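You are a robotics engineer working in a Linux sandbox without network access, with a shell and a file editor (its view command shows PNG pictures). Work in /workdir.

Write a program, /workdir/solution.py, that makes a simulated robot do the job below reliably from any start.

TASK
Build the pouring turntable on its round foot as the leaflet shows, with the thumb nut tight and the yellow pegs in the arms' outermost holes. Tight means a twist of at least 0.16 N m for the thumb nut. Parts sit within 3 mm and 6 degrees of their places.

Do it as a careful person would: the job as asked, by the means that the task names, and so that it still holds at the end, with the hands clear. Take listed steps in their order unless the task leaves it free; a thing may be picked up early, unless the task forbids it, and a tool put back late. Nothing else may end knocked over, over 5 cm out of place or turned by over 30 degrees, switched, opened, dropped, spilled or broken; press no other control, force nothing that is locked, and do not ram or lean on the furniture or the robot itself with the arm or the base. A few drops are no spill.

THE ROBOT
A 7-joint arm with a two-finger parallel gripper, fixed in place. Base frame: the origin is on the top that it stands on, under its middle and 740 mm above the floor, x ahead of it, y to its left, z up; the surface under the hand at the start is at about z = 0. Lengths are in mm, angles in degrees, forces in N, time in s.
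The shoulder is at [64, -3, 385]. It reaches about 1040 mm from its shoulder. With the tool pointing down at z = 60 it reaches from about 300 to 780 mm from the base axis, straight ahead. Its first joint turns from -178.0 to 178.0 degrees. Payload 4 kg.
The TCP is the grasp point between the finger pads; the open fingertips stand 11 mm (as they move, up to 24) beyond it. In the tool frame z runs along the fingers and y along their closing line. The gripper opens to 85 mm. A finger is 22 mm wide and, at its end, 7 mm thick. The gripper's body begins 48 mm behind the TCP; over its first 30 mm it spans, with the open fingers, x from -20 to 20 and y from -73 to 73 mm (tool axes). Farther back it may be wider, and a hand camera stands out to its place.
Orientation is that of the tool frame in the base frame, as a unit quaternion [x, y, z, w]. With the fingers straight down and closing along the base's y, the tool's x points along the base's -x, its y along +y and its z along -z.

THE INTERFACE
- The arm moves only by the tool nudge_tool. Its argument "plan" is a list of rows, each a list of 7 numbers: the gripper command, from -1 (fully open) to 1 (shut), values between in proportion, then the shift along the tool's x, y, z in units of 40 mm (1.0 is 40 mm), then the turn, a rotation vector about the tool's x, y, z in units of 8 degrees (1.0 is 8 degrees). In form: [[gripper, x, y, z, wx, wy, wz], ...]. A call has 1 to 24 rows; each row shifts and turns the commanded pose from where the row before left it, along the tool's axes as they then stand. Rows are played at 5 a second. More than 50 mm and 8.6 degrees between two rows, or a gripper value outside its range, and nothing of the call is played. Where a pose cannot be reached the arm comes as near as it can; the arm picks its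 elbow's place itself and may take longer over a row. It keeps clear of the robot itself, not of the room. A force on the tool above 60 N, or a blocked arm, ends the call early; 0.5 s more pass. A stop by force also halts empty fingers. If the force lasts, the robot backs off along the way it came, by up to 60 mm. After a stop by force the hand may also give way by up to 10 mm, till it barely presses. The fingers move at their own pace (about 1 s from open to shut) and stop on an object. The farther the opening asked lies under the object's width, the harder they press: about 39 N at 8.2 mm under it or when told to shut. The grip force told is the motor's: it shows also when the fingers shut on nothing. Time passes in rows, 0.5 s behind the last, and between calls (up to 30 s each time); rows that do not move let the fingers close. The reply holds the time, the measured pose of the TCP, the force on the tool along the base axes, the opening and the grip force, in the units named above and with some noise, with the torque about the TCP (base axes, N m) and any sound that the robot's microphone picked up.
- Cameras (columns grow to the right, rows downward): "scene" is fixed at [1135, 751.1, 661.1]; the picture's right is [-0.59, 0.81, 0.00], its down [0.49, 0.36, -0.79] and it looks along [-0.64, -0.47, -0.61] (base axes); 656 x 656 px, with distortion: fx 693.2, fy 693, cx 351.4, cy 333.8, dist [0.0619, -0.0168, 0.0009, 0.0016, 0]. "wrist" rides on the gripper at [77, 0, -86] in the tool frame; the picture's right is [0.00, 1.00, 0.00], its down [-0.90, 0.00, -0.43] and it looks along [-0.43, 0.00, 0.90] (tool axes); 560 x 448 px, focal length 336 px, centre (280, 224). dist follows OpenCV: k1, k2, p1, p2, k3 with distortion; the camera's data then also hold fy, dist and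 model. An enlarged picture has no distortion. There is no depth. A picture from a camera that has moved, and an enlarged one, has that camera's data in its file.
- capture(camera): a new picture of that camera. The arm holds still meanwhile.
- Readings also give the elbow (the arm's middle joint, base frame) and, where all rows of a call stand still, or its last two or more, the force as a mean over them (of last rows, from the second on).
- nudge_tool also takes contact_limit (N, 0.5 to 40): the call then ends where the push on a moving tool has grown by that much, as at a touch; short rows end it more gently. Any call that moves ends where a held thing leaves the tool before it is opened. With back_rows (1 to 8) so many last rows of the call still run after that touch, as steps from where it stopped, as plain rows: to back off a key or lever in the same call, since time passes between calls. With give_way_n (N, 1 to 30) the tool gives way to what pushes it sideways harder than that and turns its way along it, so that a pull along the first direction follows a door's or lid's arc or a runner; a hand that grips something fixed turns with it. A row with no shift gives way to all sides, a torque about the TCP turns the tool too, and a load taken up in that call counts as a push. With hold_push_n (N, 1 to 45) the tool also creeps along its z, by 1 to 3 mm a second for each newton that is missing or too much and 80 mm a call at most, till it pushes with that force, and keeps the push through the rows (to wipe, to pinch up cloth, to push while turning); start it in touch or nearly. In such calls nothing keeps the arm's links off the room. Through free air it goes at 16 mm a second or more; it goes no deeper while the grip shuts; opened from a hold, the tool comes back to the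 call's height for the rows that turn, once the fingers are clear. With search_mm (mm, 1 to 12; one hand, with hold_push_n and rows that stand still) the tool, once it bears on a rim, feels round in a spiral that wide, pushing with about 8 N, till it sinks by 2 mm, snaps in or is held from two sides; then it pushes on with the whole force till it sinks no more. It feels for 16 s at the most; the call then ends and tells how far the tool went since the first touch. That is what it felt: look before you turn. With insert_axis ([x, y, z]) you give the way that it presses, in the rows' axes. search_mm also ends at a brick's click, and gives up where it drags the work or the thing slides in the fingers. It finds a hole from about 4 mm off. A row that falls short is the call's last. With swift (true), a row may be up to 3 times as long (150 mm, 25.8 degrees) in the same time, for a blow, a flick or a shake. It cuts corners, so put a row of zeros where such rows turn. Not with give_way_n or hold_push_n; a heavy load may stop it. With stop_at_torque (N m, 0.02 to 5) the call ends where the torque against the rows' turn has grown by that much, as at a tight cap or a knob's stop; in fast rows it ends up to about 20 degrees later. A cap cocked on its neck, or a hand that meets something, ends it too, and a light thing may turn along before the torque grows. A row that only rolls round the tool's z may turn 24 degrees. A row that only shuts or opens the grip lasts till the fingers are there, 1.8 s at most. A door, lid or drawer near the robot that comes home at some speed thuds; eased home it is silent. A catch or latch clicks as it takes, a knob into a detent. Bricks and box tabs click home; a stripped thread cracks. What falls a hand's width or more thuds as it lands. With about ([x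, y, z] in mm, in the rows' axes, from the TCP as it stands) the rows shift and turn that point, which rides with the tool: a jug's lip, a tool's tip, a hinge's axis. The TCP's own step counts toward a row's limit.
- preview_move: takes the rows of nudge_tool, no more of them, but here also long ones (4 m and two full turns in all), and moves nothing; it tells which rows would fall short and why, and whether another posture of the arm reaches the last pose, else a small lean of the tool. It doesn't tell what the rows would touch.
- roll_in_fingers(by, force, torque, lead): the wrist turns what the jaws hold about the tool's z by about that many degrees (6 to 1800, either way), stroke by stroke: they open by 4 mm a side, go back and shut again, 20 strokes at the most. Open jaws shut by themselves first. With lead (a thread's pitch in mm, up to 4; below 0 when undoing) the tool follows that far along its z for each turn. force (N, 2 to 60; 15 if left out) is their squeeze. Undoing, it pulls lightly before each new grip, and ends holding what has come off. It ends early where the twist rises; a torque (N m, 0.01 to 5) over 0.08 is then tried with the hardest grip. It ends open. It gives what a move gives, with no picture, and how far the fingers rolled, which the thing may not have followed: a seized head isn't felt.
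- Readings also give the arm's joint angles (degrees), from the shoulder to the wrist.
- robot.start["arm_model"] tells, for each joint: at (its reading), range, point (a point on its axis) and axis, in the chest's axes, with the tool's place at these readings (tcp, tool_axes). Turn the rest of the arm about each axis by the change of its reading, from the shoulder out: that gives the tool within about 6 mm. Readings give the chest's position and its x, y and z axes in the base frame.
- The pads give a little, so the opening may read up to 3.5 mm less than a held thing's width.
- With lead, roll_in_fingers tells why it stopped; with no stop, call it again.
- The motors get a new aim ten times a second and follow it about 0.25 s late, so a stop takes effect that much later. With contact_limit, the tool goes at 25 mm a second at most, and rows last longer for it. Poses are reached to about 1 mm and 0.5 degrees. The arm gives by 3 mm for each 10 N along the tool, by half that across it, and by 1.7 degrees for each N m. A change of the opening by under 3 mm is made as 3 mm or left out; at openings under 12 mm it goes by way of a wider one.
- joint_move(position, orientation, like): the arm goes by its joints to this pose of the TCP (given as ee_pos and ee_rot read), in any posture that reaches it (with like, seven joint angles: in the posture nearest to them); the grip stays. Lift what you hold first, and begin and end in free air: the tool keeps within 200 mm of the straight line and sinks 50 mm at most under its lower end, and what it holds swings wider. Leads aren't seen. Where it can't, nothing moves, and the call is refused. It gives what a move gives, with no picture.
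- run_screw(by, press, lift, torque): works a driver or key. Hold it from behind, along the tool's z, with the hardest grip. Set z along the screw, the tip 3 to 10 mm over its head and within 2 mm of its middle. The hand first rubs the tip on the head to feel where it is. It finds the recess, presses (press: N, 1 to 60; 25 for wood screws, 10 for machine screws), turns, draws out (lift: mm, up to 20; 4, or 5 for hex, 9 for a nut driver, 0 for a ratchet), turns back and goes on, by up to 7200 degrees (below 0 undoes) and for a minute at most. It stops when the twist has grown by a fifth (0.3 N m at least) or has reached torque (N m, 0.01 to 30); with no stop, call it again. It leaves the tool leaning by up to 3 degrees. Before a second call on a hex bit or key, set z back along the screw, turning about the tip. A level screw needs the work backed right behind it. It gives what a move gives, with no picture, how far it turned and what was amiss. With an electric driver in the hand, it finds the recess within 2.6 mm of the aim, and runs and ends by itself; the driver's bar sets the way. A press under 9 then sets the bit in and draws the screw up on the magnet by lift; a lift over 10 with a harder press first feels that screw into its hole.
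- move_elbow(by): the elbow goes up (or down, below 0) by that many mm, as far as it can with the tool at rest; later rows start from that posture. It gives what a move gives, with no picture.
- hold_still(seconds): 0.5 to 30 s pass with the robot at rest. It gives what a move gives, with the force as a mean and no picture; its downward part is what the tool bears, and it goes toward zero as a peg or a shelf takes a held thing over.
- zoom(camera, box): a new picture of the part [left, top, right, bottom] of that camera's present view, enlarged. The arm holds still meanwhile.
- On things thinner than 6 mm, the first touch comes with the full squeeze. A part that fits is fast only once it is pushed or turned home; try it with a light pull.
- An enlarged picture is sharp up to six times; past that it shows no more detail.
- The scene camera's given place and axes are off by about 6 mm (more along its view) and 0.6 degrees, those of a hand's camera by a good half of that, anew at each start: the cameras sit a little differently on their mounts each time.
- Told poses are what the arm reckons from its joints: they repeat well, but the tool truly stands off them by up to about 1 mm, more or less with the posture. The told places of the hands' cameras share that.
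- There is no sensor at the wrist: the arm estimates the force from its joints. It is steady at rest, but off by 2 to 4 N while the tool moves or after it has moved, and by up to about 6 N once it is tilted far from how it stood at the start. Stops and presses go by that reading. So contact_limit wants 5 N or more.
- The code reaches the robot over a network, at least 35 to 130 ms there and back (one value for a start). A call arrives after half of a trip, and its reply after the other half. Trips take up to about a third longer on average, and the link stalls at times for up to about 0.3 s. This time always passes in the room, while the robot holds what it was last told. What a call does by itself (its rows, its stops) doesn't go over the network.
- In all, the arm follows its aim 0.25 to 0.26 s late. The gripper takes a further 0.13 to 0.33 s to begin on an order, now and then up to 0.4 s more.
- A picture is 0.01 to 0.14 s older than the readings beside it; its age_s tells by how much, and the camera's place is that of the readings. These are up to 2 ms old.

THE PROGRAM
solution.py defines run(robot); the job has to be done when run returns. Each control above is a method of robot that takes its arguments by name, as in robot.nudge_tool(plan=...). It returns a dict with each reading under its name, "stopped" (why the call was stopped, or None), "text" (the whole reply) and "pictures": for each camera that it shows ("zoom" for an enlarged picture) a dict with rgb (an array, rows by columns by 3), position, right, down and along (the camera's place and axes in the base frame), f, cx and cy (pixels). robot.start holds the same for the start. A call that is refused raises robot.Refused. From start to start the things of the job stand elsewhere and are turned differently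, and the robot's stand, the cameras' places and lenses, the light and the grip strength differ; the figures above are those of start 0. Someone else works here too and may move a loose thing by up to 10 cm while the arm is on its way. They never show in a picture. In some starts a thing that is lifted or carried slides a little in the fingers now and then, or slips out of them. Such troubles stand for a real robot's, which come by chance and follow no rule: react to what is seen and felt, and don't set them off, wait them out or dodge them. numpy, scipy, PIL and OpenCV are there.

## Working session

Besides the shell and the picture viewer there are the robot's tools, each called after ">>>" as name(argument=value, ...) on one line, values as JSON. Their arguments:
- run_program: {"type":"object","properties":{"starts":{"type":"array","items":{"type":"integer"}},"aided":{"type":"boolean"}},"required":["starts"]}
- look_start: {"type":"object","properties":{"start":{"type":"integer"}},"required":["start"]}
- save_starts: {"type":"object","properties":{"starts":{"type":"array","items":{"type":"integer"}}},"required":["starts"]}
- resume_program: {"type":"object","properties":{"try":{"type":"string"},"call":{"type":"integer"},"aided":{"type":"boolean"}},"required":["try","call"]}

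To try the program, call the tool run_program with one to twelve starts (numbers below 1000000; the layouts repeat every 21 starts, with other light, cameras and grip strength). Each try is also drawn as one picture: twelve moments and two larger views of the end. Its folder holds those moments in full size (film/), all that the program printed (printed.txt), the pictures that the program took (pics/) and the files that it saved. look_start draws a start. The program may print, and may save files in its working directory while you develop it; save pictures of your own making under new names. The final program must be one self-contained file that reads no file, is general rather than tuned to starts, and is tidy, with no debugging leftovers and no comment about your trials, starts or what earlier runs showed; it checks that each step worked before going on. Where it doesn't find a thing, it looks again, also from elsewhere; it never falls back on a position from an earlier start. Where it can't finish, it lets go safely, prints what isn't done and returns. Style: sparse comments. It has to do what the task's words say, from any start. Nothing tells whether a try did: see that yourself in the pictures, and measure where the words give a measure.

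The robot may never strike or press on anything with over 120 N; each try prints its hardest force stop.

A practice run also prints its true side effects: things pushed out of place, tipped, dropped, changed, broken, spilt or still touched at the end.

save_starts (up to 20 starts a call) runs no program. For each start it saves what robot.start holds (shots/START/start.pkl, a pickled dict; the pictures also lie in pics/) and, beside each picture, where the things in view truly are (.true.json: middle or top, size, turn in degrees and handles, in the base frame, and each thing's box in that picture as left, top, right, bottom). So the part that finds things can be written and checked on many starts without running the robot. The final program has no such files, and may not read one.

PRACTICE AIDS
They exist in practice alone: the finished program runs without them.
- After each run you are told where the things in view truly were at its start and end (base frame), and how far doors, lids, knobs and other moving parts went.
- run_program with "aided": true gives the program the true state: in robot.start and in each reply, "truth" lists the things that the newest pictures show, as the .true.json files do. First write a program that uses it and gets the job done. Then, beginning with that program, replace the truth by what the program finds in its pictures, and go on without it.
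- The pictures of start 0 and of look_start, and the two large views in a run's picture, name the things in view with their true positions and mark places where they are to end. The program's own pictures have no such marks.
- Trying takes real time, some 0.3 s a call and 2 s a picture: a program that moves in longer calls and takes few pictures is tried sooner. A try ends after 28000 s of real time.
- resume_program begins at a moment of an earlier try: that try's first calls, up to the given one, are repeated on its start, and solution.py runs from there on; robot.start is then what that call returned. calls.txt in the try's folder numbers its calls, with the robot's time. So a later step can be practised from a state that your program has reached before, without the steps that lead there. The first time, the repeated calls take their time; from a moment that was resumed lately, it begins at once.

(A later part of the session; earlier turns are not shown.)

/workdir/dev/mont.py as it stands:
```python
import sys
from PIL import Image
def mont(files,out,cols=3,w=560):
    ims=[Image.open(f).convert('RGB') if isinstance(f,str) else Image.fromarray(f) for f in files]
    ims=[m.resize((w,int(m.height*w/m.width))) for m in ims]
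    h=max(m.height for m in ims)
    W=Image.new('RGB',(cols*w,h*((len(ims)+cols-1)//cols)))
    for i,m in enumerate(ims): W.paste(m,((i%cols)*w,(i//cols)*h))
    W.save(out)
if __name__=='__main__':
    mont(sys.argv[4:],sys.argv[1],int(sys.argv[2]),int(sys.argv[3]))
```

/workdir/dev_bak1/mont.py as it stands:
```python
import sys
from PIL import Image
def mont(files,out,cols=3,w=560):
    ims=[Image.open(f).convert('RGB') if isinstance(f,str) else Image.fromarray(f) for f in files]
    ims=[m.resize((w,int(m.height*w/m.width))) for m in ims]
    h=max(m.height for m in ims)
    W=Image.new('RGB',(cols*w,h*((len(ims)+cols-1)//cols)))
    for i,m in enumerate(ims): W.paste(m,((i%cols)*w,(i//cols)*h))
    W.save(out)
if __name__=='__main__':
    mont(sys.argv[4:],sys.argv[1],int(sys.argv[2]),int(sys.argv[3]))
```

```bash
cd /workdir; sed -n 330,640p dev/c_job.py; cat dev/t3.py dev/t4.py dev/t6.py dev/x_base.py dev/x1.py
```

```text
                part, T = seen, choose(seen)
            hand.move(standoff(T, clear), settle=1)
            self.close_on(shape, part, T)
        except Trouble:
            hand.grip(shape.width + 10)
            hand.feel(standoff(T, way), step=20)
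            raise
        self.emptied.append(part)
        self.origins.setdefault(shape, part)
        lift = standoff(hand.aim, way)
        hand.move(lift, step=10)
        overlap = PLATE[1] + 12 + (62 if shape is GUARD else shape.radius) - part[1, 3]
        if overlap > 0 and part[0, 3] < PLATE[0] + 75:
            hand.move(shifted(lift, [0, overlap, 0]), step=20)

    def pick(self, shape, part=None):
        if part is None:
            shape, part = self.find(shape)
        yaw = None
        if shape is WASHER and abs(part[2, 3] - shape.height - STANDS[WASHER]) < 2:
            rails = self.close_view.scan(RAILS, raised(part, -shape.height), 3)[0]
            yaw = nearest(yaw_of(rails.pose) + 90, self.hand.outward(part[:, 3]) - 30, 180)
        self.grasp(shape, part, lambda part: self.grasp_pose(shape, part, yaw))

    # ---- setting down

    def free_place(self, shape):
        """Where a part can rest: in an emptied place on a board, away from the stack."""
        owners = [s for s in (SPACER, BEARING, NUT) if s in self.placed]
        if shape in ARMS + (GUARD,) or not owners:
            return upright(self.origins[shape][:3, 3], yaw_of(self.origins[shape]))
        owner = max(owners, key=lambda s: min(gap(self.origins[s], self.axis), 200))
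        return raised(pose(self.origins[owner][:3, 3]), shape.height - owner.height)

    def set_down(self, shape, T):
        hand = self.hand
        self.travel(raised(T, 15))
        if not self.holds(shape):
            raise Trouble(f"the {shape.name} left the fingers")
        hand.feel(raised(T, -4), step=3, settle=1, contact_limit=5)
        note("set down", shape.name, (hand.pose - T)[:3, 3].round(2), (hand.pose @ self.held)[:3, 3].round(1))
        part, self.held = hand.pose @ self.held, None
        hand.grip(shape.width + 12)
        hand.move(standoff(hand.aim, 55), step=12)
        return part

    def put_aside(self, shape):
        """Stands the held part in a free place, with the wrist on the side away from the stack."""
        hand = self.hand
        place = self.free_place(shape)
        out = hand.outward(place[:, 3])
        if shape is PEG and lean_of(inv(self.held)) > 60:
            self.take_peg_aslant(upright(self.free_place(LYING)[:3, 3], out - 90))
        options = [place @ upright([0, 0, 0], turn) @ inv(self.held)
                   for turn in range(0, 360, 180 if shape in ARMS else 10)]
        part = self.set_down(shape, max(options, key=lambda T: (
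            hand.reaches(T), abs(nearest(yaw_of(T) - out, 0, 360)) < 120, -T[:3, 2] @ heading(out + 90))))
        self.put_by = shape, upright(part[:3, 3], yaw_of(part))

    def take_peg_aslant(self, place):
        """Lays down a peg that is held crosswise, and takes it with the hand leaning half way to its axis."""
        lying = place @ ON_SIDE
        rolled = lying @ upright([0, 0, 0], bearing(inv(lying)[:, 2]) - bearing(-inv(self.held)[:, 2]))
        self.set_down(PEG, rolled @ inv(self.held))
        self.grasp(LYING, place, lambda part: part @ pose([0, 0, 2], pointing(0, 50)) @ pose([0, 0, -fingertip(18)]))

    # ---- putting in place

    def see_held(self, shape):
        """Measures how the part lies in the fingers."""
        hand = self.hand
        middle = apply(hand.pose @ self.held, [0, 0, -shape.height / 2 if shape in (PEG, HUB) else 0])
        view = hand.look(middle, min(shape.radius, 40) + 8)
        expected = view.tool @ self.held
        axes = view.tool[:3, :3]
        yaw = 3 if shape.symmetry else 0

        def fit(start, roll, pitch):
            return view.fit(shape, start, (4, 1.5, 4), (roll, pitch, yaw), prior=expected, axes=axes)

        found = view.scan(shape, expected, 8, turn=4)[0].pose
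        starts = [expected] + [view.at_height(found, found[2, 3] - by) for by in (0, 3, 7)]
        match = best_of(fit(start, *((4, 4) if shape in ARMS else (0, 0))) for start in starts)
        for pitch in (0, -7, 7, -14, 14) if match.score < 0.8 else (0,):
            turned = pose(match.pose[:3, 3], rot(pitch * axes[:, 1]) @ expected[:3, :3])
            tilted = fit(view.scan(shape, turned, 4, turn=4)[0].pose, 3, 6)
            if tilted.score > match.score + 0.06:
                match = tilted
        held = inv(view.tool) @ match.pose
        note("held", shape.name, "expected", self.held[:3, 3].round(2), "moved", (held - self.held)[:3, 3].round(2),
             rotvec(held[:3, :3] @ self.held[:3, :3].T).round(2), round(match.score, 2))
        if match.score > 0.4:
            self.held = held
        return match.score > 0.4

    def tool_for(self, shape, seat, yaw):
        """The tool's pose, turned to about `yaw`, that puts the held part at `seat`."""
        turn = yaw - yaw_of(seat @ inv(self.held))
        if shape.symmetry:
            turn = round(turn / shape.symmetry) * shape.symmetry
        return seat @ upright([0, 0, 0], turn) @ inv(self.held)

    def expected_seat(self, shape):
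        if shape is PEG:
            return self.peg_seat(self.pegs_in)
        yaw = self.hand.outward(self.axis[:, 3]) + 45
        if shape in (GUARD, SHORT):
            yaw = nearest(yaw_of(self.placed.get(GUARD, self.placed[HUB])), yaw, 90)
        if shape is LONG:
            yaw = yaw_of(self.placed[SHORT]) + 90
        return upright([*self.axis[:2, 3], SEATS[shape]], yaw)

    def see_cross(self):
        """Looks how the arms are turned on the spindle."""
        self.travel(pose(self.axis[:3, 3] + [0, 0, 190], pointing(60)))
        view = self.hand.look()
        guess = upright([*self.axis[:2, 3], SEATS[LONG]], yaw_of(self.placed[LONG]))
        start = view.scan(CROSS, guess, 5, turn=90)[0]
        match = view.fit(CROSS, start.pose, (1, 1, 1), (0.3, 0.3, 5))
        if match.score < 0.5:
            self.foot_lost = True
            raise Trouble("the arms are not where they were")
        self.placed[LONG], self.placed[SHORT] = match.pose, match.pose @ upright([0, 0, 0], 90)

    def see_seat(self, shape):
        """Looks where the held part has to go."""
        hand = self.hand
        if shape is PEG:
            hole = raised(self.expected_seat(PEG), PIN - PEG.height)
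            view = hand.look(hole[:3, 3], 14)
            match = view.fit(HOLE, view.scan(HOLE, hole, 8)[0].pose, (5, 5, 0), FIXED, reach=0.8)
            if match.score < 0.5:
                raise Trouble("the peg's hole was not seen")
            return raised(match.pose, PEG.height - PIN)
        self.see_spindle()
        seat = self.expected_seat(shape)
        if shape in (GUARD, SHORT, LONG):
            guess = upright([*self.axis[:2, 3], SEATS[HUB]], yaw_of(seat))
            view = hand.look(guess[:3, 3], 24)
            start = view.scan(SHANK, guess, 1)[0].pose
            shank = view.fit(SHANK, start, (0.3, 0.3, 0.3), (0, 0, 5),
                             prior=pose(guess[:3, 3], start[:3, :3]), reach=0.7).pose
            note("shank", (shank - guess)[:3, 3].round(2), round(yaw_of(shank) - yaw_of(guess), 2))
            seat = upright([*shank[:2, 3], SEATS[shape]], yaw_of(shank))
        return seat

    def lower(self, shape, seat, T):
        """Lowers the held part to its seat. Where it catches, it is lifted a
        little, shifted and, if its bore is round, turned."""
        hand = self.hand
        short = max(self.axis[2, 3] - PALM - T[2, 3], 0)
        turn = -11 if shape in (SPACER, BEARING, HUB, WASHER, NUT) else 0
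        for i, nudge in enumerate(NUDGES):
            goal = seat @ upright([0, 0, 0], i * turn) @ inv(seat) @ T
            goal = shifted(goal, goal[:3, :2] @ nudge * [1, 1, 0])
            if i:
                clear = hand.pose[2, 3] - T[2, 3] + 5
                hand.move(raised(hand.aim, 5), raised(goal, clear), step=3, settle=2)
            stopped = hand.feel(raised(goal, short or -2), step=4, settle=1, contact_limit=6)
            if not self.holds(shape):
                raise Trouble(f"the {shape.name} left the fingers")
            left = hand.pose[2, 3] - T[2, 3] - short
            note("down", shape.name, i, "left", (hand.pose - goal)[:3, 3].round(2), "short", round(short, 1), bool(stopped))
            if left < (SLACK[shape] if i or shape is NUT else 1.5):
                return
        raise Trouble(f"the {shape.name} did not go down")

    def put(self, shape, attempt):
        hand = self.hand
        seat = self.expected_seat(shape)
        yaw = hand.outward(seat[:, 3]) + {PEG: 0, LONG: -30}.get(shape, 30 + 5 * attempt)
        if shape is PEG and hand.bend(self.tool_for(shape, seat, yaw)) < 9:
            yaw += 90
        entry = PIN if shape is PEG else self.axis[2, 3] - seat[2, 3] + shape.height
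        T = raised(self.tool_for(shape, seat, yaw), entry + 14)
        aside = [0, 42, 0] if shape in ARMS else [-{GUARD: 80, PEG: 22}.get(shape, shape.radius + 12), 0, 0]
        self.travel(shifted(T, T[:3, :3] @ aside * [1, 1, 0]))
        if not self.holds(shape):
            raise Trouble(f"the {shape.name} left the fingers")
        if not self.see_held(shape) and attempt % 3 == 2 or lean_of(inv(self.held)) > STEEP + 5:
            self.put_aside(shape)
            raise Trouble(f"the {shape.name} lay badly in the fingers")
        seat = self.see_seat(shape)
        T = self.tool_for(shape, seat, yaw)
        hand.move(raised(T, entry + 9), settle=3)
        self.at_seat = True
        hand.move(raised(T, entry + 3), step=3, settle=2)
        self.lower(shape, seat, T)
        if shape is NUT:
            self.tighten()
        self.let_go(shape)

    def let_go(self, shape):
        hand = self.hand
        self.held = None
        hand.grip(shape.width + 10)
        hand.move(raised(hand.aim, max(150 - hand.aim[2, 3], 45)), step=20, settle=2)

    def tighten(self):
        hand = self.hand
        self.held = None
        for _ in range(6):
            stopped = hand.read(self.robot.roll_in_fingers(by=1800, force=15, torque=TORQUE, lead=1.25))
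            hand.aim = hand.pose
            if stopped:
                self.tight = "torque asked for" in stopped
                break

    def see_placed(self, shape):
        """The part's pose if it is over its seat, at any height, else None."""
        hand = self.hand
        seat = self.expected_seat(shape)
        if gap(hand.aim, seat) > ARM_HOLD + 8 or hand.aim[2, 3] > 200:
            self.travel(pose([*seat[:2, 3], CRUISE], pointing(hand.outward(seat[:, 3]))))
        if shape not in (PEG, NUT):
            self.see_spindle()
            seat = self.expected_seat(shape)
        view = hand.look(apply(seat, [0, 0, -15 if shape is PEG else 0]), {GUARD: 70}.get(shape, min(shape.radius, 60) + 12))
        fits = []
        for by in range(0, int(max(self.axis[2, 3] + shape.height - seat[2, 3], PIN)), 4):
            start = view.scan(shape, raised(seat, by), 2, turn=12 if shape in ARMS else 45)[0].pose
            fits.append(view.fit(shape, start, (1, 1, 3) if shape is PEG else (0.1, 0.1, 3),
                                 (0, 0, 5 if shape.symmetry else 0), prior=pose(raised(seat, by)[:3, 3], start[:3, :3])))
            if fits[-1].score > 0.6:
                break
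        match = best_of(fits)
        note("placed", shape.name, (match.pose - seat)[:3, 3].round(2), round(match.score, 2), np.array(match.shares))
        return match.pose if match.score > 0.35 and match.pose[2, 3] > seat[2, 3] - 4 else None

    def is_done(self, shape, part):
        if part[2, 3] > SEATS[shape] + 2.5 or shape is NUT and not self.tight:
            return False
        if shape is PEG:
            self.pegs_in += 1
        else:
            self.placed[shape] = part
        return True

    # ---- the order of work

    def advance(self, shape, attempt):
        """Takes the next step with a part; tells when it is seen to be in place."""
        if not self.calibrated:
            self.calibrate()
        if self.foot_lost:
            self.find_foot()
        if shape is PEG and not self.at_seat and (attempt or not self.pegs_in):
            self.see_cross()
        if self.held is None:
            part = self.see_placed(shape) if self.at_seat else None
            if part is not None and self.is_done(shape, part):
                return True
            if part is not None and shape is NUT:
                self.hand.move(self.grasp_pose(shape, part), step=8, settle=1, contact_limit=8)
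                self.tighten()
                self.let_go(shape)
                return False
            self.at_seat = False
            self.pick(shape, part)
        if lean_of(inv(self.held)) > STEEP + 5:
            self.put_aside(shape)
        else:
            self.put(shape, attempt)
        return False

    def recover(self, shape):
        hand = self.hand
        if self.held is None or not self.holds(shape):
            self.held = None
            self.views = []
            hand.grip(max(hand.opening, shape.width + 10))
        self.rise()

    def install(self, shape):
        self.at_seat, self.put_by = False, None
        for attempt in range(14):
            try:
                if self.advance(shape, attempt):
                    return True
            except (Trouble, self.robot.Refused) as trouble:
                print(f"{shape.name}: {trouble}")
                self.recover(shape)
        if self.held is not None:
            with suppress(Trouble, self.robot.Refused):
                self.put_aside(shape)
        return False

    def build(self):
        """Builds the turntable; tells what is left undone."""
        todo = list(STACK) + [PEG] * len(PEG_HOLES)
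        while todo and self.install(todo[0]):
            del todo[0]
        self.rise()
        self.hand.feel(self.hand.within_reach(raised(self.hand.aim, 70)))
        return todo


def run(robot):
    undone = Builder(robot).build()
    if undone:
        print("Not done, still to be fitted:", ", ".join(shape.name for shape in undone))
    else:
        print("The turntable is built.")
import sys,pickle,re; sys.path.insert(0,'/workdir')
exec(open('/workdir/dev/a_vision.py').read())
np.set_printoptions(suppress=True,linewidth=200,precision=2)
from dataclasses import replace
def load(run,n):
    d=pickle.load(open(f'/workdir/runs/{run}/v{n:03d}.pkl','rb')); v=View(d['picture'],d['camera'],d['opening']); v.tool=d['tool']; return v
def fits(run,name):
    out={}
    for l in open(f'/workdir/runs/{run}/log.txt'):
        m=re.match(r'\s+fit v(\d+) '+name+r': \[(.*?)\] yaw (\S+)',l)
        if m: out[int(m[1])]=upright([float(x) for x in m[2].split()],float(m[3]))
    return out
def scanr(v,T,mk,vals):
    eye=apply(inv(T),v.camera[:3,3]); res=[]
    for a in vals:
        p,t=mk(a)(eye); e,n,vis,f=v._edges(apply(T,p),t@T[:3,:3].T,3)
        miss=abs(((v.project(apply(T,p))-e)*n).sum(1))
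        res.append((f&(miss<0.8)).sum()/max(vis.sum(),15))
    res=np.array(res); 
    pk=[(round(float(vals[i]),2),round(float(res[i]),2)) for i in range(1,len(vals)-1) if res[i]>=res[i-1] and res[i]>res[i+1] and res[i]>.4]
    return pk
if __name__=='__main__':
  G=replace(GUARD,outlines=(box(9.3,9.3),),extras=(square_exit(9.3,0,-14),))
  for s in (0,4,9,15):
    run=f'012_start{s}'
    for n,T in fits(run,'drip guard').items():
        v=load(run,n)
        best=max((v.fit(G,shifted(T,[a,b,0]),(3,3,3),(0,0,3),prior=T) for a in(-.6,0,.6) for b in (-.6,0,.6)),key=lambda m:m.score); T2=best.pose
        print(s,n,(T2-T)[:3,3],T2[2,3].round(1),np.array(best.shares),'\n   disc far z',scanr(v,T2,lambda z:ring(62,z,side=-1),np.arange(-15,-8,.2)),'disc near z',scanr(v,T2,lambda z:ring(62,z,side=1),np.arange(-15,-8,.2)),
          'boss base',scanr(v,T2,lambda z:ring(20,z,side=1),np.arange(-15,-8,.2)),'boss r near',scanr(v,T2,lambda r:ring(r,0,side=1),np.arange(18,22,.1)),'far',scanr(v,T2,lambda r:ring(r,0,side=-1),np.arange(18,22,.1)))
exec(open('/workdir/dev/t3.py').read().split("if __name__")[0])
def info(run):
    """view number -> (kind, shape name, pose)"""
    out=[]; last=None
    for l in open(f'/workdir/runs/{run}/log.txt'):
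        m=re.match(r'\s+fit v(\d+) (.*?): \[(.*?)\] yaw (\S+)',l)
        if m: last=(int(m[1]),m[2],upright([float(x) for x in m[3].split()],float(m[4])))
        if l.startswith('* picked') and last: out.append(('board',)+last+(None,))
        m=re.match(r'\* held .*expected \[(.*?)\] moved',l)
        if m: out.append(('held',)+last+(np.array([float(x) for x in m[1].split()]),))
    return out
def rnd(r,h,b=BORE): return (b,ring(r-.5),ring(r,-h+.5,side=1))
NEW={'brass spacer':(SPACER,rnd(12,12),21),'thrust bearing':(BEARING,rnd(18,11),20),'steel washer':(WASHER,rnd(15,3),20),'thumb nut':(NUT,(ring(4.35),ring(14.6),ring(15,-13.5,side=1)),23),
 'hub':(HUB,(BORE,box(8.1,8.1),ring(19.5,-27.5,side=1),ring(20,-36.5,side=1),flanks(20,-28.5,-36)),46)}
if __name__=='__main__':
 for name,(S,edges,top) in NEW.items():
  N=replace(S,outlines=edges,extras=())
  print(name)
  for s in (0,4,9,15):
    run=f'012_start{s}'
    for kind,n,nm,T,exp in info(run):
        if nm!=name: continue
        v=load(run,n); ray=T[:3,3]-v.camera[:3,3]; ray/=-ray[2]
        z0=top if kind=='board' else apply(v.tool,exp)[2]
        if name=='steel washer' and T[2,3]<15: z0=3
        T0=shifted(T,ray*(T[2,3]-z0))
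        row=[]
        for sh in (S,N):
            ms=[v.fit(sh,shifted(T0,ray*d),(5,5,5),(0,0,3 if S.symmetry else 0),prior=T0) for d in (-3,0,3)]
            row.append(np.array([m.pose[2,3]-z0 for m in ms]).round(1)); row.append(np.array(max(ms,key=lambda m:m.score).shares))
        Tb=max(ms,key=lambda m:m.score).pose
        print('  ',s,kind,n,*row, scanr(v,Tb,lambda z:ring(S.width/2 if S is not HUB else 20,z,side=1),np.arange(-S.height-2,-S.height+3,.2)))
import json,glob,pickle,time
src=''.join(open(f'/workdir/dev/{f}.py').read() for f in ('a_vision','b_hand','c_job')); exec(src); note=print
np.set_printoptions(suppress=True,linewidth=200,precision=1)
N={'brass spacer':SPACER,'thrust bearing':BEARING,'turntable hub':HUB,'drip guard':GUARD,'short turntable arm':SHORT,'long turntable arm':LONG,'steel washer':WASHER,'thumb nut':NUT,'canvas peg':PEG}
def builder(s):
    class R: start=pickle.load(open(f'/workdir/shots/{s}/start.pkl','rb'))
    R.start.setdefault('stopped',None); R.start.setdefault('text','')
    return Builder(R)
if __name__=='__main__':
  for s in range(20):
    th=json.load(open(glob.glob(f'/workdir/shots/{s}/pics/*scene.true.json')[0]))['things']; b=builder(s); out=[]
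    F=[t for t in th if t['name']=='turntable foot'][0]; b.axis=pose([*F['centre'][:2],104])
    for name,sh in N.items():
        for t in th:
            if t['name']!=name: continue
            part=upright([*t['centre'][:2],t['foot_top_z'][1]],t['yaw']); T=b.grasp_pose(sh,part)
            room=b.room(np.vstack([apply(standoff(T,by),hand_points(sh.width+10)) for by in range(0,100,10)]))
            out.append(f"{sh.name[:4]}:{nearest(yaw_of(T)-b.hand.outward(T[:,3]),0,360):.0f}/{lean_of(T):.0f}/{room:.0f}")
        if sh is not PEG: b.placed[sh]=upright([*F['centre'][:2],SEATS[sh]],90*(sh is LONG))
    print(s,*out)
  # fallen peg frames
  b.origins={SPACER:pose([273,385,21])}; b.placed={SPACER:0}
  part=upright([500,400,9],33); T=raised(pose(part[:3,3],pointing(213)),17); b.held=inv(T)@part@ON_SIDE
  print('lean',lean_of(inv(b.held)))
  b.set_down=lambda sh,T:(print('set down',T[:3,3],yaw_of(T),lean_of(T),T[:3,2],b.hand.bend(T),(T@b.held)[:3,2:].T),T@b.held)[1]
  def g(sh,part,ch):
    T=ch(part); b.held=inv(T)@part@ON_SIDE; print('grasp',T[:3,3],yaw_of(T),lean_of(T),T[:3,2],b.hand.bend(T),'low',apply(T,hand_points(28))[:,2].min())
  b.grasp=g; b.put_aside(PEG); print(b.put_by[1][:3,3])

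def F(hand):
    t = hand.reply['text']
    m = [l for l in t.split('\n') if l.startswith('mean force')]
    return f"pos {hand.pose[:3,3].round(2)} F {m[0][11:] if m else hand.reply['ft_force']} T {hand.reply['torque']} w {hand.opening}"

def bare_hand(robot):
    import pickle
    s0 = pickle.load(open('/workdir/shots/0/start.pkl', 'rb'))
    st = dict(robot.start); st['arm_model'] = s0['arm_model']; st['pictures'] = s0['pictures']
    class R:
        start = st
        def __getattr__(self, k): return getattr(robot, k)
    return Hand(R())
def run(robot):
    hand = bare_hand(robot); hand.command = 1.0
    T0 = hand.pose.copy()
    C = np.array([437.0, 211.1, 0])
    def at(dx, dy, z, yaw): return pose(C) @ upright([0,0,0], yaw) @ pose(-C) @ shifted(T0, [dx-.15, dy+.2, z - T0[2,3]])
    for yaw, dx, dy in ((0, 0, 0), (0,.7,0), (0,-.7,0), (0,0,.7), (0,0,-.7), (-21,0,0), (-28,.5,.5), (-50,-.5,-.5), (-14,.7,-.7), (10,-.7,.7)):
        hand.feel(at(dx, dy, 124, yaw), step=3, settle=3); hand.trim()
        hand.feel(at(dx, dy, 119, yaw), step=3, settle=2); hand.trim()
        hand.feel(at(dx, dy, 105, yaw), step=3, settle=1, contact_limit=6)
        out = [f'{yaw} {dx} {dy}', hand.pose[:3,3].round(1)]
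        for k in range(3):
            z = hand.pose[2,3]
            if z < 108: break
            ps = [shifted(at(dx, dy, z - 1.2, yaw), heading(45 * i) * (0.5 + 0.055 * i)) for i in range(23)]
            hand.play(ps + [at(dx, dy, z - 1.2, yaw)])
            out += ['circ', hand.pose[:3,3].round(1), hand.reply['ft_force']]
            hand.feel(at(dx, dy, 105, yaw), step=3, settle=1, contact_limit=6)
            out += ['down', hand.pose[2,3].round(1)]
        _print(*out)
    hand.feel(at(0, 0, 124, yaw), step=3, settle=3)
```

```bash
cd /workdir; for s in 0 15 7 1 6; do echo == $s; grep -E '^\* (held peg|down peg|placed peg|picked peg|picked fallen)|PRINT' runs/013_start$s/log.txt | head -40 | cut -c1-190; done
```

```text
== 0
* picked peg 18.0 [-0.55 -0.15 -0.03] lean 0.0 bend 59.1 part [690.6 219.3  56. ]
* held peg expected [ 0.56  0.   -4.73] moved [ 0.01  0.05 -0.59] [ 0.  0. -0.] 0.79
* down peg 0 left [ 0.56 -0.47  3.52] short 0 True
* down peg 1 left [ 0.36 -0.27 -1.08] short 0 False
* placed peg [1.23 0.03 0.25] 0.99 [1.   1.   0.95 1.  ]
* picked peg 18.0 [-0.43  0.19  0.36] lean 0.0 bend 58.9 part [706.7 161.4  56. ]
* held peg expected [ 0.33  0.   -4.34] moved [ 0.43 -0.08 -0.81] [ 0. -0. -0.] 0.88
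* down peg 0 left [ 0.47  0.05 -0.96] short 0 False
* placed peg [-0.71 -0.62  0.92] 1.0 [1. 1. 1. 1.]
* picked peg 18.0 [-0.08 -0.15 -0.55] lean 0.0 bend 63.4 part [658.  334.8  56. ]
* held peg expected [ 0.14  0.   -5.25] moved [ 0.2  -0.02 -0.59] [-0.  0. -0.] 0.8
* down peg 0 left [-0.44  0.13 -1.86] short 0 False
* placed peg [-0.13 -0.63  0.87] 0.99 [1.   1.   0.97 1.  ]
* picked peg 17.5 [-0.45 -0.23 -0.14] lean 0.0 bend 60.5 part [674.3 276.9  56. ]
* held peg expected [ 0.51  0.   -4.84] moved [ 0.89  0.02 -1.04] [ 0. -0.  0.] 0.85
* down peg 0 left [ 0.3  -0.54 -1.92] short 0 False
* placed peg [-0.24 -0.11  0.98] 1.0 [1. 1. 1. 1.]
PRINT The turntable is built.
== 15
PRINT thrust bearing: the thrust bearing has moved
PRINT hub: the hand did not get there (stopped in row 7: the held thing left the tool; the commanded pose is now the measured one)
* picked peg 17.6 [-0.37  0.21  0.07] lean 0.0 bend 61.4 part [695.  236.1  56. ]
* held peg expected [ 0.26  0.   -4.63] moved [ 0.51  0.22 -0.55] [ 0.  0. -0.] 0.73
* down peg 0 left [-0.02  0.17 -1.72] short 0 False
* placed peg [1.18 0.88 0.49] 0.99 [1.   1.   0.97 0.97]
* picked peg 18.0 [-0.12  0.09  0.18] lean 0.0 bend 59.6 part [705.9 176.8  56. ]
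* held peg expected [ 0.12  0.   -4.52] moved [ 1.29  0.22 -1.94] [0. 0. 0.] 0.85
* down peg 0 left [ 0.23  0.67 -1.53] short 0 False
* placed peg [0.79 0.49 0.96] 0.99 [1.   1.   0.97 1.  ]
* picked peg 18.0 [-0.25 -0.   -0.63] lean 0.0 bend 64.8 part [684.6 295.1  56. ]
* held peg expected [ 0.23  0.   -5.33] moved [ 0.15  0.22 -0.59] [0. 0. 0.] 0.7
* down peg 0 left [ 0.14  0.08 -1.69] short 0 False
* placed peg [ 1.59 -0.17  0.41] 0.97 [0.92 1.   0.95 1.  ]
* picked peg 18.0 [ 0.33 -0.53  0.09] lean 0.0 bend 70.5 part [674.5 354.3  57.5]
* held peg expected [-0.01  0.   -4.61] moved [-0.17  0.21  0.23] [-0.  0. -0.] 0.69
* down peg 0 left [ 0.12  0.14 -2.12] short 0 False
* placed peg [0.93 0.5  1.52] 1.0 [1. 1. 1. 1.]
PRINT The turntable is built.
== 7
PRINT steel washer: the hand did not get there (stopped in row 9: the held thing left the tool; the commanded pose is now the measured one)
* picked peg 17.9 [-1.04 -0.29 -0.16] lean 0.0 bend 50.7 part [658.9 181.5  56. ]
* held peg expected [ 1.09  0.   -4.86] moved [-1.01 -0.01  1.39] [-0.  0. -0.] 0.84
* down peg 0 left [ 0.67 -0.39  2.47] short 0 True
* down peg 1 left [-0.23 -0.19 -1.63] short 0 False
* placed peg [-0.02  1.27 -1.5 ] 0.98 [0.92 1.   1.   1.  ]
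* picked peg 17.6 [ 0.03  0.15 -0.07] lean 0.0 bend 55.9 part [666.3 241.3  56. ]
* held peg expected [-0.09  0.   -4.78] moved [ 1.14 -0.04 -0.81] [-0.29 -1.1  -0.  ] 0.84
* down peg 0 left [-0.58  0.06 -1.3 ] short 0 False
* placed peg [-1.26  0.12 -1.31] 0.99 [1.   1.   0.97 1.  ]
* picked peg 17.9 [-0.48  0.02 -0.17] lean 0.0 bend 62.8 part [673.5 300.6  56. ]
* held peg expected [ 0.41  0.   -4.87] moved [-0.48  0.07  1.19] [-0. -0.  0.] 0.88
* down peg 0 left [-0.15  0.58  1.88] short 0 True
* down peg 1 left [ 0.15  0.88 -2.12] short 0 False
* placed peg [ 0.44  0.41 -1.53] 0.96 [0.89 1.   0.95 1.  ]
* picked peg 17.9 [-0.55  0.4   0.24] lean 0.0 bend 73.7 part [680.8 360.2  56. ]
* held peg expected [ 0.31  0.   -4.46] moved [-0.89 -0.05  1.19] [-0.  0. -0.] 0.71
* down peg 0 left [-0.15 -0.71 -1.63] short 0 False
* placed peg [-0.18  0.09 -1.23] 1.0 [1. 1. 1. 1.]
PRINT The turntable is built.
== 1
* picked peg 18.0 [ 0.05 -0.26  0.58] lean 0.0 bend 51.1 part [647.4 222.9  56. ]
* held peg expected [ 0.05  0.   -4.12] moved [-3.28 -0.14  2.74] [-0. -0. -0.] 0.72
* down peg 0 left [ 0.64 -0.54  1.88] short 0 True
* down peg 1 left [ 1.04 -0.74  2.18] short 0 True
* placed peg [-0.85 -1.28  5.66] 0.08 [0.   0.19 0.03 0.09]
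* picked peg 18.0 [-0.23 -0.32  0.08] lean 0.0 bend 47.9 part [648.5 162.9  56. ]
* held peg expected [ 0.31  0.   -4.62] moved [-2.91 -0.18  2.87] [-0.18  2.51  0.  ] 0.79
* down peg 0 left [ 0.67 -0.02  2.26] short 0 True
* down peg 1 left [ 0.77 -0.42  1.96] short 0 True
* placed peg [-0.6  -1.3   5.11] 0.07 [0.   0.19 0.   0.09]
* picked peg 17.6 [-0.15 -0.13 -0.32] lean 0.0 bend 61.3 part [643.9 342.8  56. ]
* held peg expected [ 0.19  0.   -5.02] moved [-2.65 -0.14  2.48] [ 0.  0. -0.] 0.75
* down peg 0 left [0.56 0.09 2.24] short 0 True
* down peg 1 left [1.06 0.09 2.64] short 0 True
* placed peg [-0.67 -1.06  8.62] 0.08 [0.   0.19 0.   0.12]
* picked peg 17.6 [-0.04  0.01  0.28] lean 0.0 bend 55.5 part [645.7 283.1  56. ]
* held peg expected [ 0.04  0.   -4.42] moved [-2.44 -0.27  1.68] [-0.34  2.17  0.  ] 0.84
* down peg 0 left [ 0.25 -0.76  2.72] short 0 True
* down peg 1 left [ 0.55 -0.26 -1.78] short 0 False
* placed peg [ 4.25 -0.03  0.64] 0.99 [0.97 1.   0.97 1.  ]
* picked fallen peg 18.0 [0.49 0.03 2.67] lean 12.0 bend 19.0 part [474.8 179.2  11.7]
PRINT peg: the hand did not get there (stopped in row 4: the held thing left the tool; the commanded pose is now the measured one)
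* picked fallen peg 17.6 [-0.28 -0.47 -1.5 ] lean 0.0 bend 18.6 part [488.6 100.    9. ]
* picked fallen peg 18.0 [-0.51  0.82 -2.81] lean 50.0 bend 52.9 part [198.7 423.   17.6]
* picked peg 17.6 [-0.24  0.19 -0.49] lean 0.0 bend 21.8 part [195.5 422.3  53. ]
* held peg expected [-0.09  0.   -5.19] moved [-2.5  -0.15  2.29] [-0. -0. -0.] 0.69
* down peg 0 left [0.17 0.21 2.3 ] short 0 True
* down peg 1 left [0.77 0.31 2.  ] short 0 True
* placed peg [ 1.01 -0.9   1.08] 0.99 [1.   1.   0.95 1.  ]
PRINT peg: the peg was not found
PRINT peg: the peg was not found
PRINT peg: the peg was not found
PRINT peg: the peg was not found
PRINT peg: the peg was not found
PRINT peg: the peg was not found
PRINT peg: the peg was not found
PRINT peg: the peg was not found
PRINT peg: the peg was not found
PRINT peg: the peg was not found
PRINT peg: the peg was not found
== 6
PRINT short arm: the short arm has moved
PRINT short arm: the hand did not get there (stopped in row 7: the force on the tool changed by as much as was asked; the commanded pose now lies on the row's line, as far along as the tool 
PRINT short arm: the hand did not get there (stopped in row 7: the force on the tool changed by as much as was asked; the commanded pose now lies on the row's line, as far along as the tool 
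* picked peg 18.0 [-0.34  0.13  0.48] lean 0.0 bend 57.2 part [691.1 189.8  56. ]
* held peg expected [ 0.29  0.   -4.22] moved [-2.56  0.01  2.69] [ 0. -0. -0.] 0.71
* down peg 0 left [ 0.99 -0.58  2.03] short 0 True
* down peg 1 left [ 0.69 -0.08  2.33] short 0 True
* placed peg [-0.44 -0.81  6.33] 0.09 [0.   0.25 0.   0.09]
* picked peg 18.0 [-0.36  0.07  0.68] lean 0.0 bend 61.1 part [688.6 249.5  56. ]
* held peg expected [ 0.33  0.   -4.02] moved [ 0.49 -0.08  3.93] [-0.03 -4.79  0.  ] 0.72
* down peg 0 left [ 0.32 -0.18  0.16] short 0 False
* placed peg [-0.42 -0.96  6.78] 0.1 [0.   0.19 0.12 0.09]
* picked peg 18.0 [ 0.02  0.45 -0.22] lean 0.0 bend 67.0 part [686.2 309.4  56. ]
* held peg expected [-0.22  0.   -4.92] moved [-0.4  -0.16  4.36] [-0.32 -3.1   0.  ] 0.73
* down peg 0 left [0.37 0.37 0.42] short 0 True
* placed peg [ 1.21 -2.91  4.46] 0.13 [0.   0.19 0.15 0.19]
* picked peg 17.5 [ 0.36  0.26 -0.23] lean 1.0 bend 73.1 part [683.6 369.2  56. ]
* held peg expected [ 0.06  0.   -4.93] moved [-0.01 -0.11  4.52] [-0.22 -4.05 -0.  ] 0.73
* down peg 0 left [ 0.71  0.48 -0.19] short 0 False
* placed peg [ 0.38  1.24 -3.77] 0.12 [0.31 0.   0.17 0.  ]
PRINT peg: the hand did not get there (stopped in row 3: the force on the tool changed by as much as was asked; the commanded pose now lies on the row's line, as far along as the tool got)
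PRINT peg: the hand did not get there (stopped in row 3: the force on the tool changed by as much as was asked; the commanded pose now lies on the row's line, as far along as the tool got)
* picked fallen peg 17.5 [0.66 0.08 4.48] lean 12.5 bend 9.4 part [380.3  95.7  13.5]
* picked fallen peg 17.5 [ 0.21 -0.02 -2.51] lean 50.0 bend 53.0 part [286.3 398.4  17.7]
* picked peg 17.5 [-0.1  -0.09  0.38] lean 0.0 bend 23.7 part [285.5 397.5  53. ]
* held peg expected [ 0.12  0.   -4.32] moved [ 0.25  0.04 -0.39] [-0. -0.  0.] 0.67
* down peg 0 left [-0.58  0.11 -1.49] short 0 False
* placed peg [0.72 0.85 0.31] 1.0 [1. 1. 1. 1.]
* picked fallen peg 18.0 [ 0.77 -0.16 -0.63] lean 11.5 bend 9.3 part [303.5 126.    8.6]
* picked fallen peg 17.5 [-0.4   0.13 -2.53] lean 50.0 bend 53.8 part [285.  396.6  17.8]
* picked peg 17.5 [-0.53  0.51  0.19] lean 0.0 bend 23.8 part [285.8 398.1  53. ]
* held peg expected [-0.19  0.   -4.51] moved [-5.96  0.01  3.27] [-0.03  9.08  0.  ] 0.73
* down peg 0 left [ 0.19 -0.06 -2.1 ] short 0 False
* placed peg [ 1.09 -0.97  0.24] 0.93 [0.75 1.   0.97 1.  ]
* picked fallen peg 17.5 [ 0.18  0.56 -1.82] lean 0.0 bend 14.3 part [447.1 141.1   8.6]
* picked fallen peg 17.5 [-0.03  0.16 -2.72] lean 50.0 bend 53.8 part [284.9 398.6  17.9]
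* picked peg 17.5 [ 0.41  0.04 -0.02] lean 0.0 bend 23.9 part [285.4 398.5  53. ]
* held peg expected [-0.24  0.   -4.72] moved [ 6.56  0.24 -2.9 ] [ 0.22 -8.64  0.  ] 0.7
* down peg 0 left [ 0.39  0.15 -2.12] short 0 False
* placed peg [0.81 1.61 0.04] 0.89 [1.   0.78 1.   0.78]
```

```bash
cd /workdir; for s in 0 15 7 1 6; do echo == $s; grep -B12 -E '^\* held peg' runs/013_start$s/log.txt | grep -E 'fit v' | awk '{print $2}' | uniq | tr '\n' ' '; echo; done; for s in 0 4 9 15; do echo == 012 $s; grep -B6 -E '^\* held peg' runs/012_start$s/log.txt | grep -E 'fit v' | awk '{print $2}' | uniq | tr '\n' ' '; echo; done
```

```text
== 0
v65 v70 v75 v80 
== 15
v73 v78 v83 v88 
== 7
v64 v69 v74 v79 
== 1
v60 v65 v70 v75 v92 
== 6
v68 v73 v78 v83 v104 v116 v129 
== 012 0

== 012 4
v47 v52 v57 v62 
== 012 9
v44 v49 v54 v63 
== 012 15
```

```bash
cd /workdir; python3 dev/mont.py /tmp/m.png 3 560 runs/013_start1/o060.jpg runs/013_start6/o068.jpg runs/013_start6/o073.jpg runs/013_start0/o065.jpg runs/013_start7/o064.jpg runs/013_start6/o116.jpg
```

```text
(no output)
```

View /tmp/m.png

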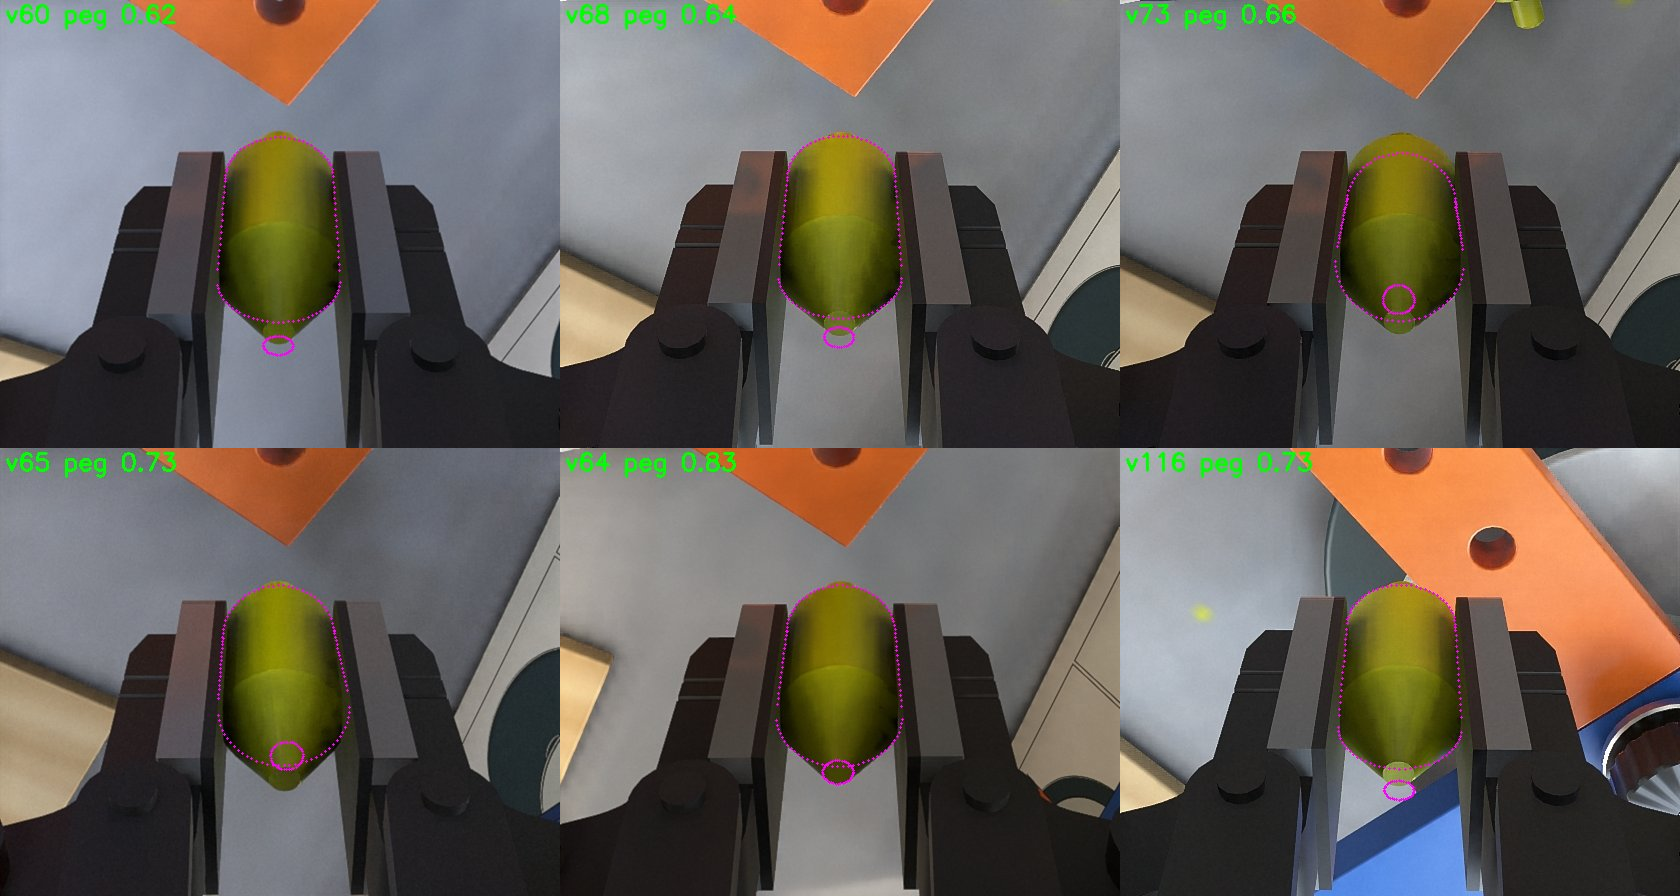

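```bash
cd /workdir; awk '/held peg/{c++} c==1' runs/013_start1/log.txt | head -32 | cut -c1-250; echo; awk '/held peg/{c++} c==1' runs/013_start0/log.txt | head -22 | cut -c1-250;  echo; awk '/held peg/{c++} c==2' runs/013_start0/log.txt | head -14 | cut -c1-250; ls runs/013_start1 | grep -v -E '^[vo][0-9]'
```

```text
* held peg expected [ 0.05  0.   -4.12] moved [-3.28 -0.14  2.74] [-0. -0. -0.] 0.72
  [v61 t=461.9 real=592 off=[-0.86 -0.49  0.13] noise=0.032 light=137]
    scan v61 peg hole: [436. 187.  87.]@0=0.95
    fit v61 peg hole: [435.91 186.83  87.  ] yaw -0.0 tilt 0.0 score 0.85 [0.85]
  >> t 463.7 [439.1, 188.6, 138.7] yaw 26 F [0.7, -1.1, 1.0] w 18.0 j [25, 38, -1, 110, 2, 31, -2] 
  >> t 465.3 [439.3, 188.5, 132.8] yaw 26 F [0.4, -0.3, 1.1] w 18.0 j [24, 38, -2, 110, 2, 30, -2] 
  >> t 467.2 [439.5, 187.6, 120.5] yaw 26 F [1.9, -1.4, 2.4] w 18.0 j [24, 40, -2, 110, 2, 28, -1] !! ["stopped in row 6: the force on the tool changed by as much as was asked; the commanded pose now lies on the row's line, as far along as the tool g
* down peg 0 left [ 0.64 -0.54  1.88] short 0 True
  >> t 468.8 [439.3, 187.7, 124.7] yaw 26 F [1.6, -0.6, 1.6] w 18.0 j [24, 39, -2, 110, 2, 29, -1] 
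  >> t 470.2 [439.9, 187.4, 120.8] yaw 26 F [1.2, -0.3, 2.5] w 18.0 j [24, 40, -2, 110, 2, 28, -1] !! ["stopped in row 4: the force on the tool changed by as much as was asked; the commanded pose now lies on the row's line, as far along as the tool g
* down peg 1 left [ 1.04 -0.74  2.18] short 0 True
  >> t 471.4 [439.7, 187.4, 120.1] yaw 26 F [-0.6, -0.7, 0.8] w 28.4 j [24, 40, -2, 110, 2, 28, -1] !! ['heard: thud']
  >> t 472.9 [440.1, 187.7, 165.4] yaw 26 F [0.4, 0.7, 0.8] w 28.4 j [24, 34, -2, 109, 2, 35, -1] 
  [v62 t=472.9 real=614 off=[-0.51 -0.55  0.04] noise=0.034 light=153]
    scan v62 peg: [434. 184. 120.]@0=0.00
    fit v62 peg: [435.34 185.31 125.66] yaw 0.0 tilt 0.0 score 0.08 [0.   0.19 0.03 0.09]
    scan v62 peg: [434. 184. 124.]@0=0.00
    fit v62 peg: [435.75 185.68 126.79] yaw -0.0 tilt 0.0 score 0.07 [0.   0.22 0.03 0.03]
    scan v62 peg: [434. 184. 128.]@0=0.00
    fit v62 peg: [435.54 186.03 131.77] yaw 0.0 tilt 0.0 score 0.06 [0.   0.17 0.   0.06]
    scan v62 peg: [434. 184. 132.]@0=0.00
    fit v62 peg: [435.64 185.59 136.36] yaw 0.0 tilt 0.0 score 0.06 [0.   0.19 0.   0.06]
    scan v62 peg: [434. 184. 136.]@0=0.00
    fit v62 peg: [435.71 185.81 139.37] yaw 0.0 tilt 0.0 score 0.03 [0.   0.14 0.   0.  ]
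    scan v62 peg: [434. 184. 140.]@0=0.00
    fit v62 peg: [435.87 185.75 142.7 ] yaw 0.0 tilt 0.0 score 0.06 [0.   0.22 0.   0.  ]
    scan v62 peg: [434. 184. 144.]@0=0.00
    fit v62 peg: [435.7  186.52 145.97] yaw -0.0 tilt 0.0 score 0.01 [0.   0.03 0.   0.  ]
* placed peg [-0.85 -1.28  5.66] 0.08 [0.   0.19 0.03 0.09]
    scan v1 peg: [649. 223.  56.]@0=0.88 [650. 162.  56.]@0=0.84 [645. 343.  56.]@0=0.82 [647. 283.  56.]@0=0.82 [408. -30.  56.]@0=0.13 [644. 181.  56.]@0=0.08 [387. -12.  56.]@0=0.06 [484.   5.  56.]@0=0.03
    scan v2 peg: [383.  35.  56.]@0=0.14 [364. -26.  56.]@0=0.07 [325.  26.  56.]@0=0.07 [419. -14.  56.]@0=0.06 [266. -10.  56.]@0=0.03 [-36. 387.  56.]@0=0.01 [229.  31.  56.]@0=0.00 [305.  33.  56.]@0=0.00
  >> t 476.4 [649.9, 160.8, 95.9] yaw 15 F [0.9, -2.2, -0.3] w 48.4 j [15, 59, 0, 68, 0, 51, 0] 

* held peg expected [ 0.56  0.   -4.73] moved [ 0.01  0.05 -0.59] [ 0.  0. -0.] 0.79
  [v66 t=494.9 real=659 off=[0.98 0.01 0.04] noise=0.045 light=123]
    scan v66 peg hole: [413. 128.  87.]@0=0.94
    fit v66 peg hole: [412.89 128.42  87.  ] yaw -0.0 tilt 0.0 score 0.95 [0.95]
  >> t 496.6 [412.9, 128.0, 134.8] yaw 20 F [2.0, -1.7, 0.4] w 18.0 j [20, 35, 1, 119, -2, 25, 2] 
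  >> t 498.2 [412.0, 128.8, 128.9] yaw 20 F [1.5, -2.2, 1.3] w 18.0 j [20, 36, 1, 119, -2, 24, 2] 
  >> t 499.9 [412.9, 127.8, 118.2] yaw 20 F [-0.9, -2.6, 1.0] w 18.0 j [20, 37, 1, 120, -2, 22, 2] !! ["stopped in row 6: the force on the tool changed by as much as was asked; the commanded pose now lies on the row's line, as far along as the tool g
* down peg 0 left [ 0.56 -0.47  3.52] short 0 True
  >> t 501.4 [412.7, 127.6, 123.1] yaw 20 F [0.6, -1.3, 0.1] w 18.0 j [20, 36, 1, 119, -2, 23, 2] 
  >> t 502.8 [412.7, 128.0, 113.6] yaw 20 F [-0.4, -1.9, 2.8] w 18.0 j [20, 38, 1, 120, -2, 22, 2] 
* down peg 1 left [ 0.36 -0.27 -1.08] short 0 False
  >> t 503.9 [412.8, 127.9, 112.5] yaw 20 F [0.9, -1.6, 3.3] w 28.3 j [20, 38, 1, 120, -2, 21, 2] 
  >> t 505.5 [413.1, 128.0, 158.0] yaw 20 F [0.6, -0.9, -0.4] w 28.3 j [20, 32, 1, 118, -1, 29, 2] 
  [v67 t=505.5 real=672 off=[ 1.11  0.16 -0.04] noise=0.048 light=126]
    scan v67 peg: [414. 129. 120.]@0=0.90
    fit v67 peg: [413.58 128.61 120.25] yaw -0.0 tilt 0.0 score 0.99 [1.   1.   0.95 1.  ]
* placed peg [1.23 0.03 0.25] 0.99 [1.   1.   0.95 1.  ]
    scan v1 peg: [691. 219.  56.]@0=0.86 [706. 162.  56.]@0=0.80 [659. 335.  56.]@0=0.80 [675. 277.  56.]@0=0.80 [375. -51.  56.]@0=0.10 [695. 179.  56.]@0=0.07 [680. 236.  56.]@0=0.06 [354. -36.  56.]@0=0.04
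    scan v2 peg: [270. 385.  56.]@0=0.27 [351.  11.  56.]@0=0.16 [293.  -3.  56.]@0=0.09 [330. -51.  56.]@0=0.08 [386. -36.  56.]@0=0.07 [414. -51.  56.]@0=0.04 [234. -44.  56.]@0=0.03 [437. -20.  56.]@0=0.02
  >> t 509.2 [706.1, 163.2, 96.9] yaw 14 F [-0.1, -1.9, -0.5] w 48.5 j [15, 66, 3, 50, -3, 62, 1] 
  [v68 t=509.2 real=674 off=[0.99 0.23 0.3 ] noise=0.056 light=154]
    scan v68 peg: [707. 161.  56.]@0=0.91

* held peg expected [ 0.33  0.   -4.34] moved [ 0.43 -0.08 -0.81] [ 0. -0. -0.] 0.88
  [v71 t=521.4 real=683 off=[0.81 0.19 0.15] noise=0.047 light=115]
    scan v71 peg hole: [461. 295.  87.]@0=0.95
    fit v71 peg hole: [461.23 294.98  87.  ] yaw -0.0 tilt 0.0 score 0.88 [0.88]
  >> t 523.1 [460.1, 293.9, 135.0] yaw 36 F [0.0, -1.6, 1.9] w 18.0 j [35, 44, 0, 94, 0, 41, 0] 
  >> t 524.7 [460.7, 294.4, 129.2] yaw 36 F [0.7, -2.6, 1.7] w 18.0 j [35, 45, 0, 95, 0, 39, 0] 
  >> t 526.4 [461.1, 294.5, 113.9] yaw 36 F [0.9, -0.4, 1.7] w 18.0 j [35, 46, 0, 95, 0, 37, 0] 
* down peg 0 left [ 0.47  0.05 -0.96] short 0 False
  >> t 527.6 [461.0, 294.4, 113.1] yaw 36 F [0.6, -1.7, 1.3] w 28.3 j [35, 47, 0, 95, 0, 38, 0] 
  >> t 529.1 [460.7, 294.2, 158.0] yaw 36 F [-1.1, -2.2, 1.9] w 28.3 j [35, 42, 0, 94, 0, 44, 0] 
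  [v72 t=529.1 real=692 off=[ 0.73  0.39 -0.09] noise=0.058 light=132]
    scan v72 peg: [461. 294. 120.]@0=0.88
    fit v72 peg: [461.78 294.57 120.92] yaw 0.0 tilt 0.0 score 1.00 [1. 1. 1. 1.]
* placed peg [-0.71 -0.62  0.92] 1.0 [1. 1. 1. 1.]
calls.txt
film
film.png
log.txt
pics
printed.txt
solution.py
```

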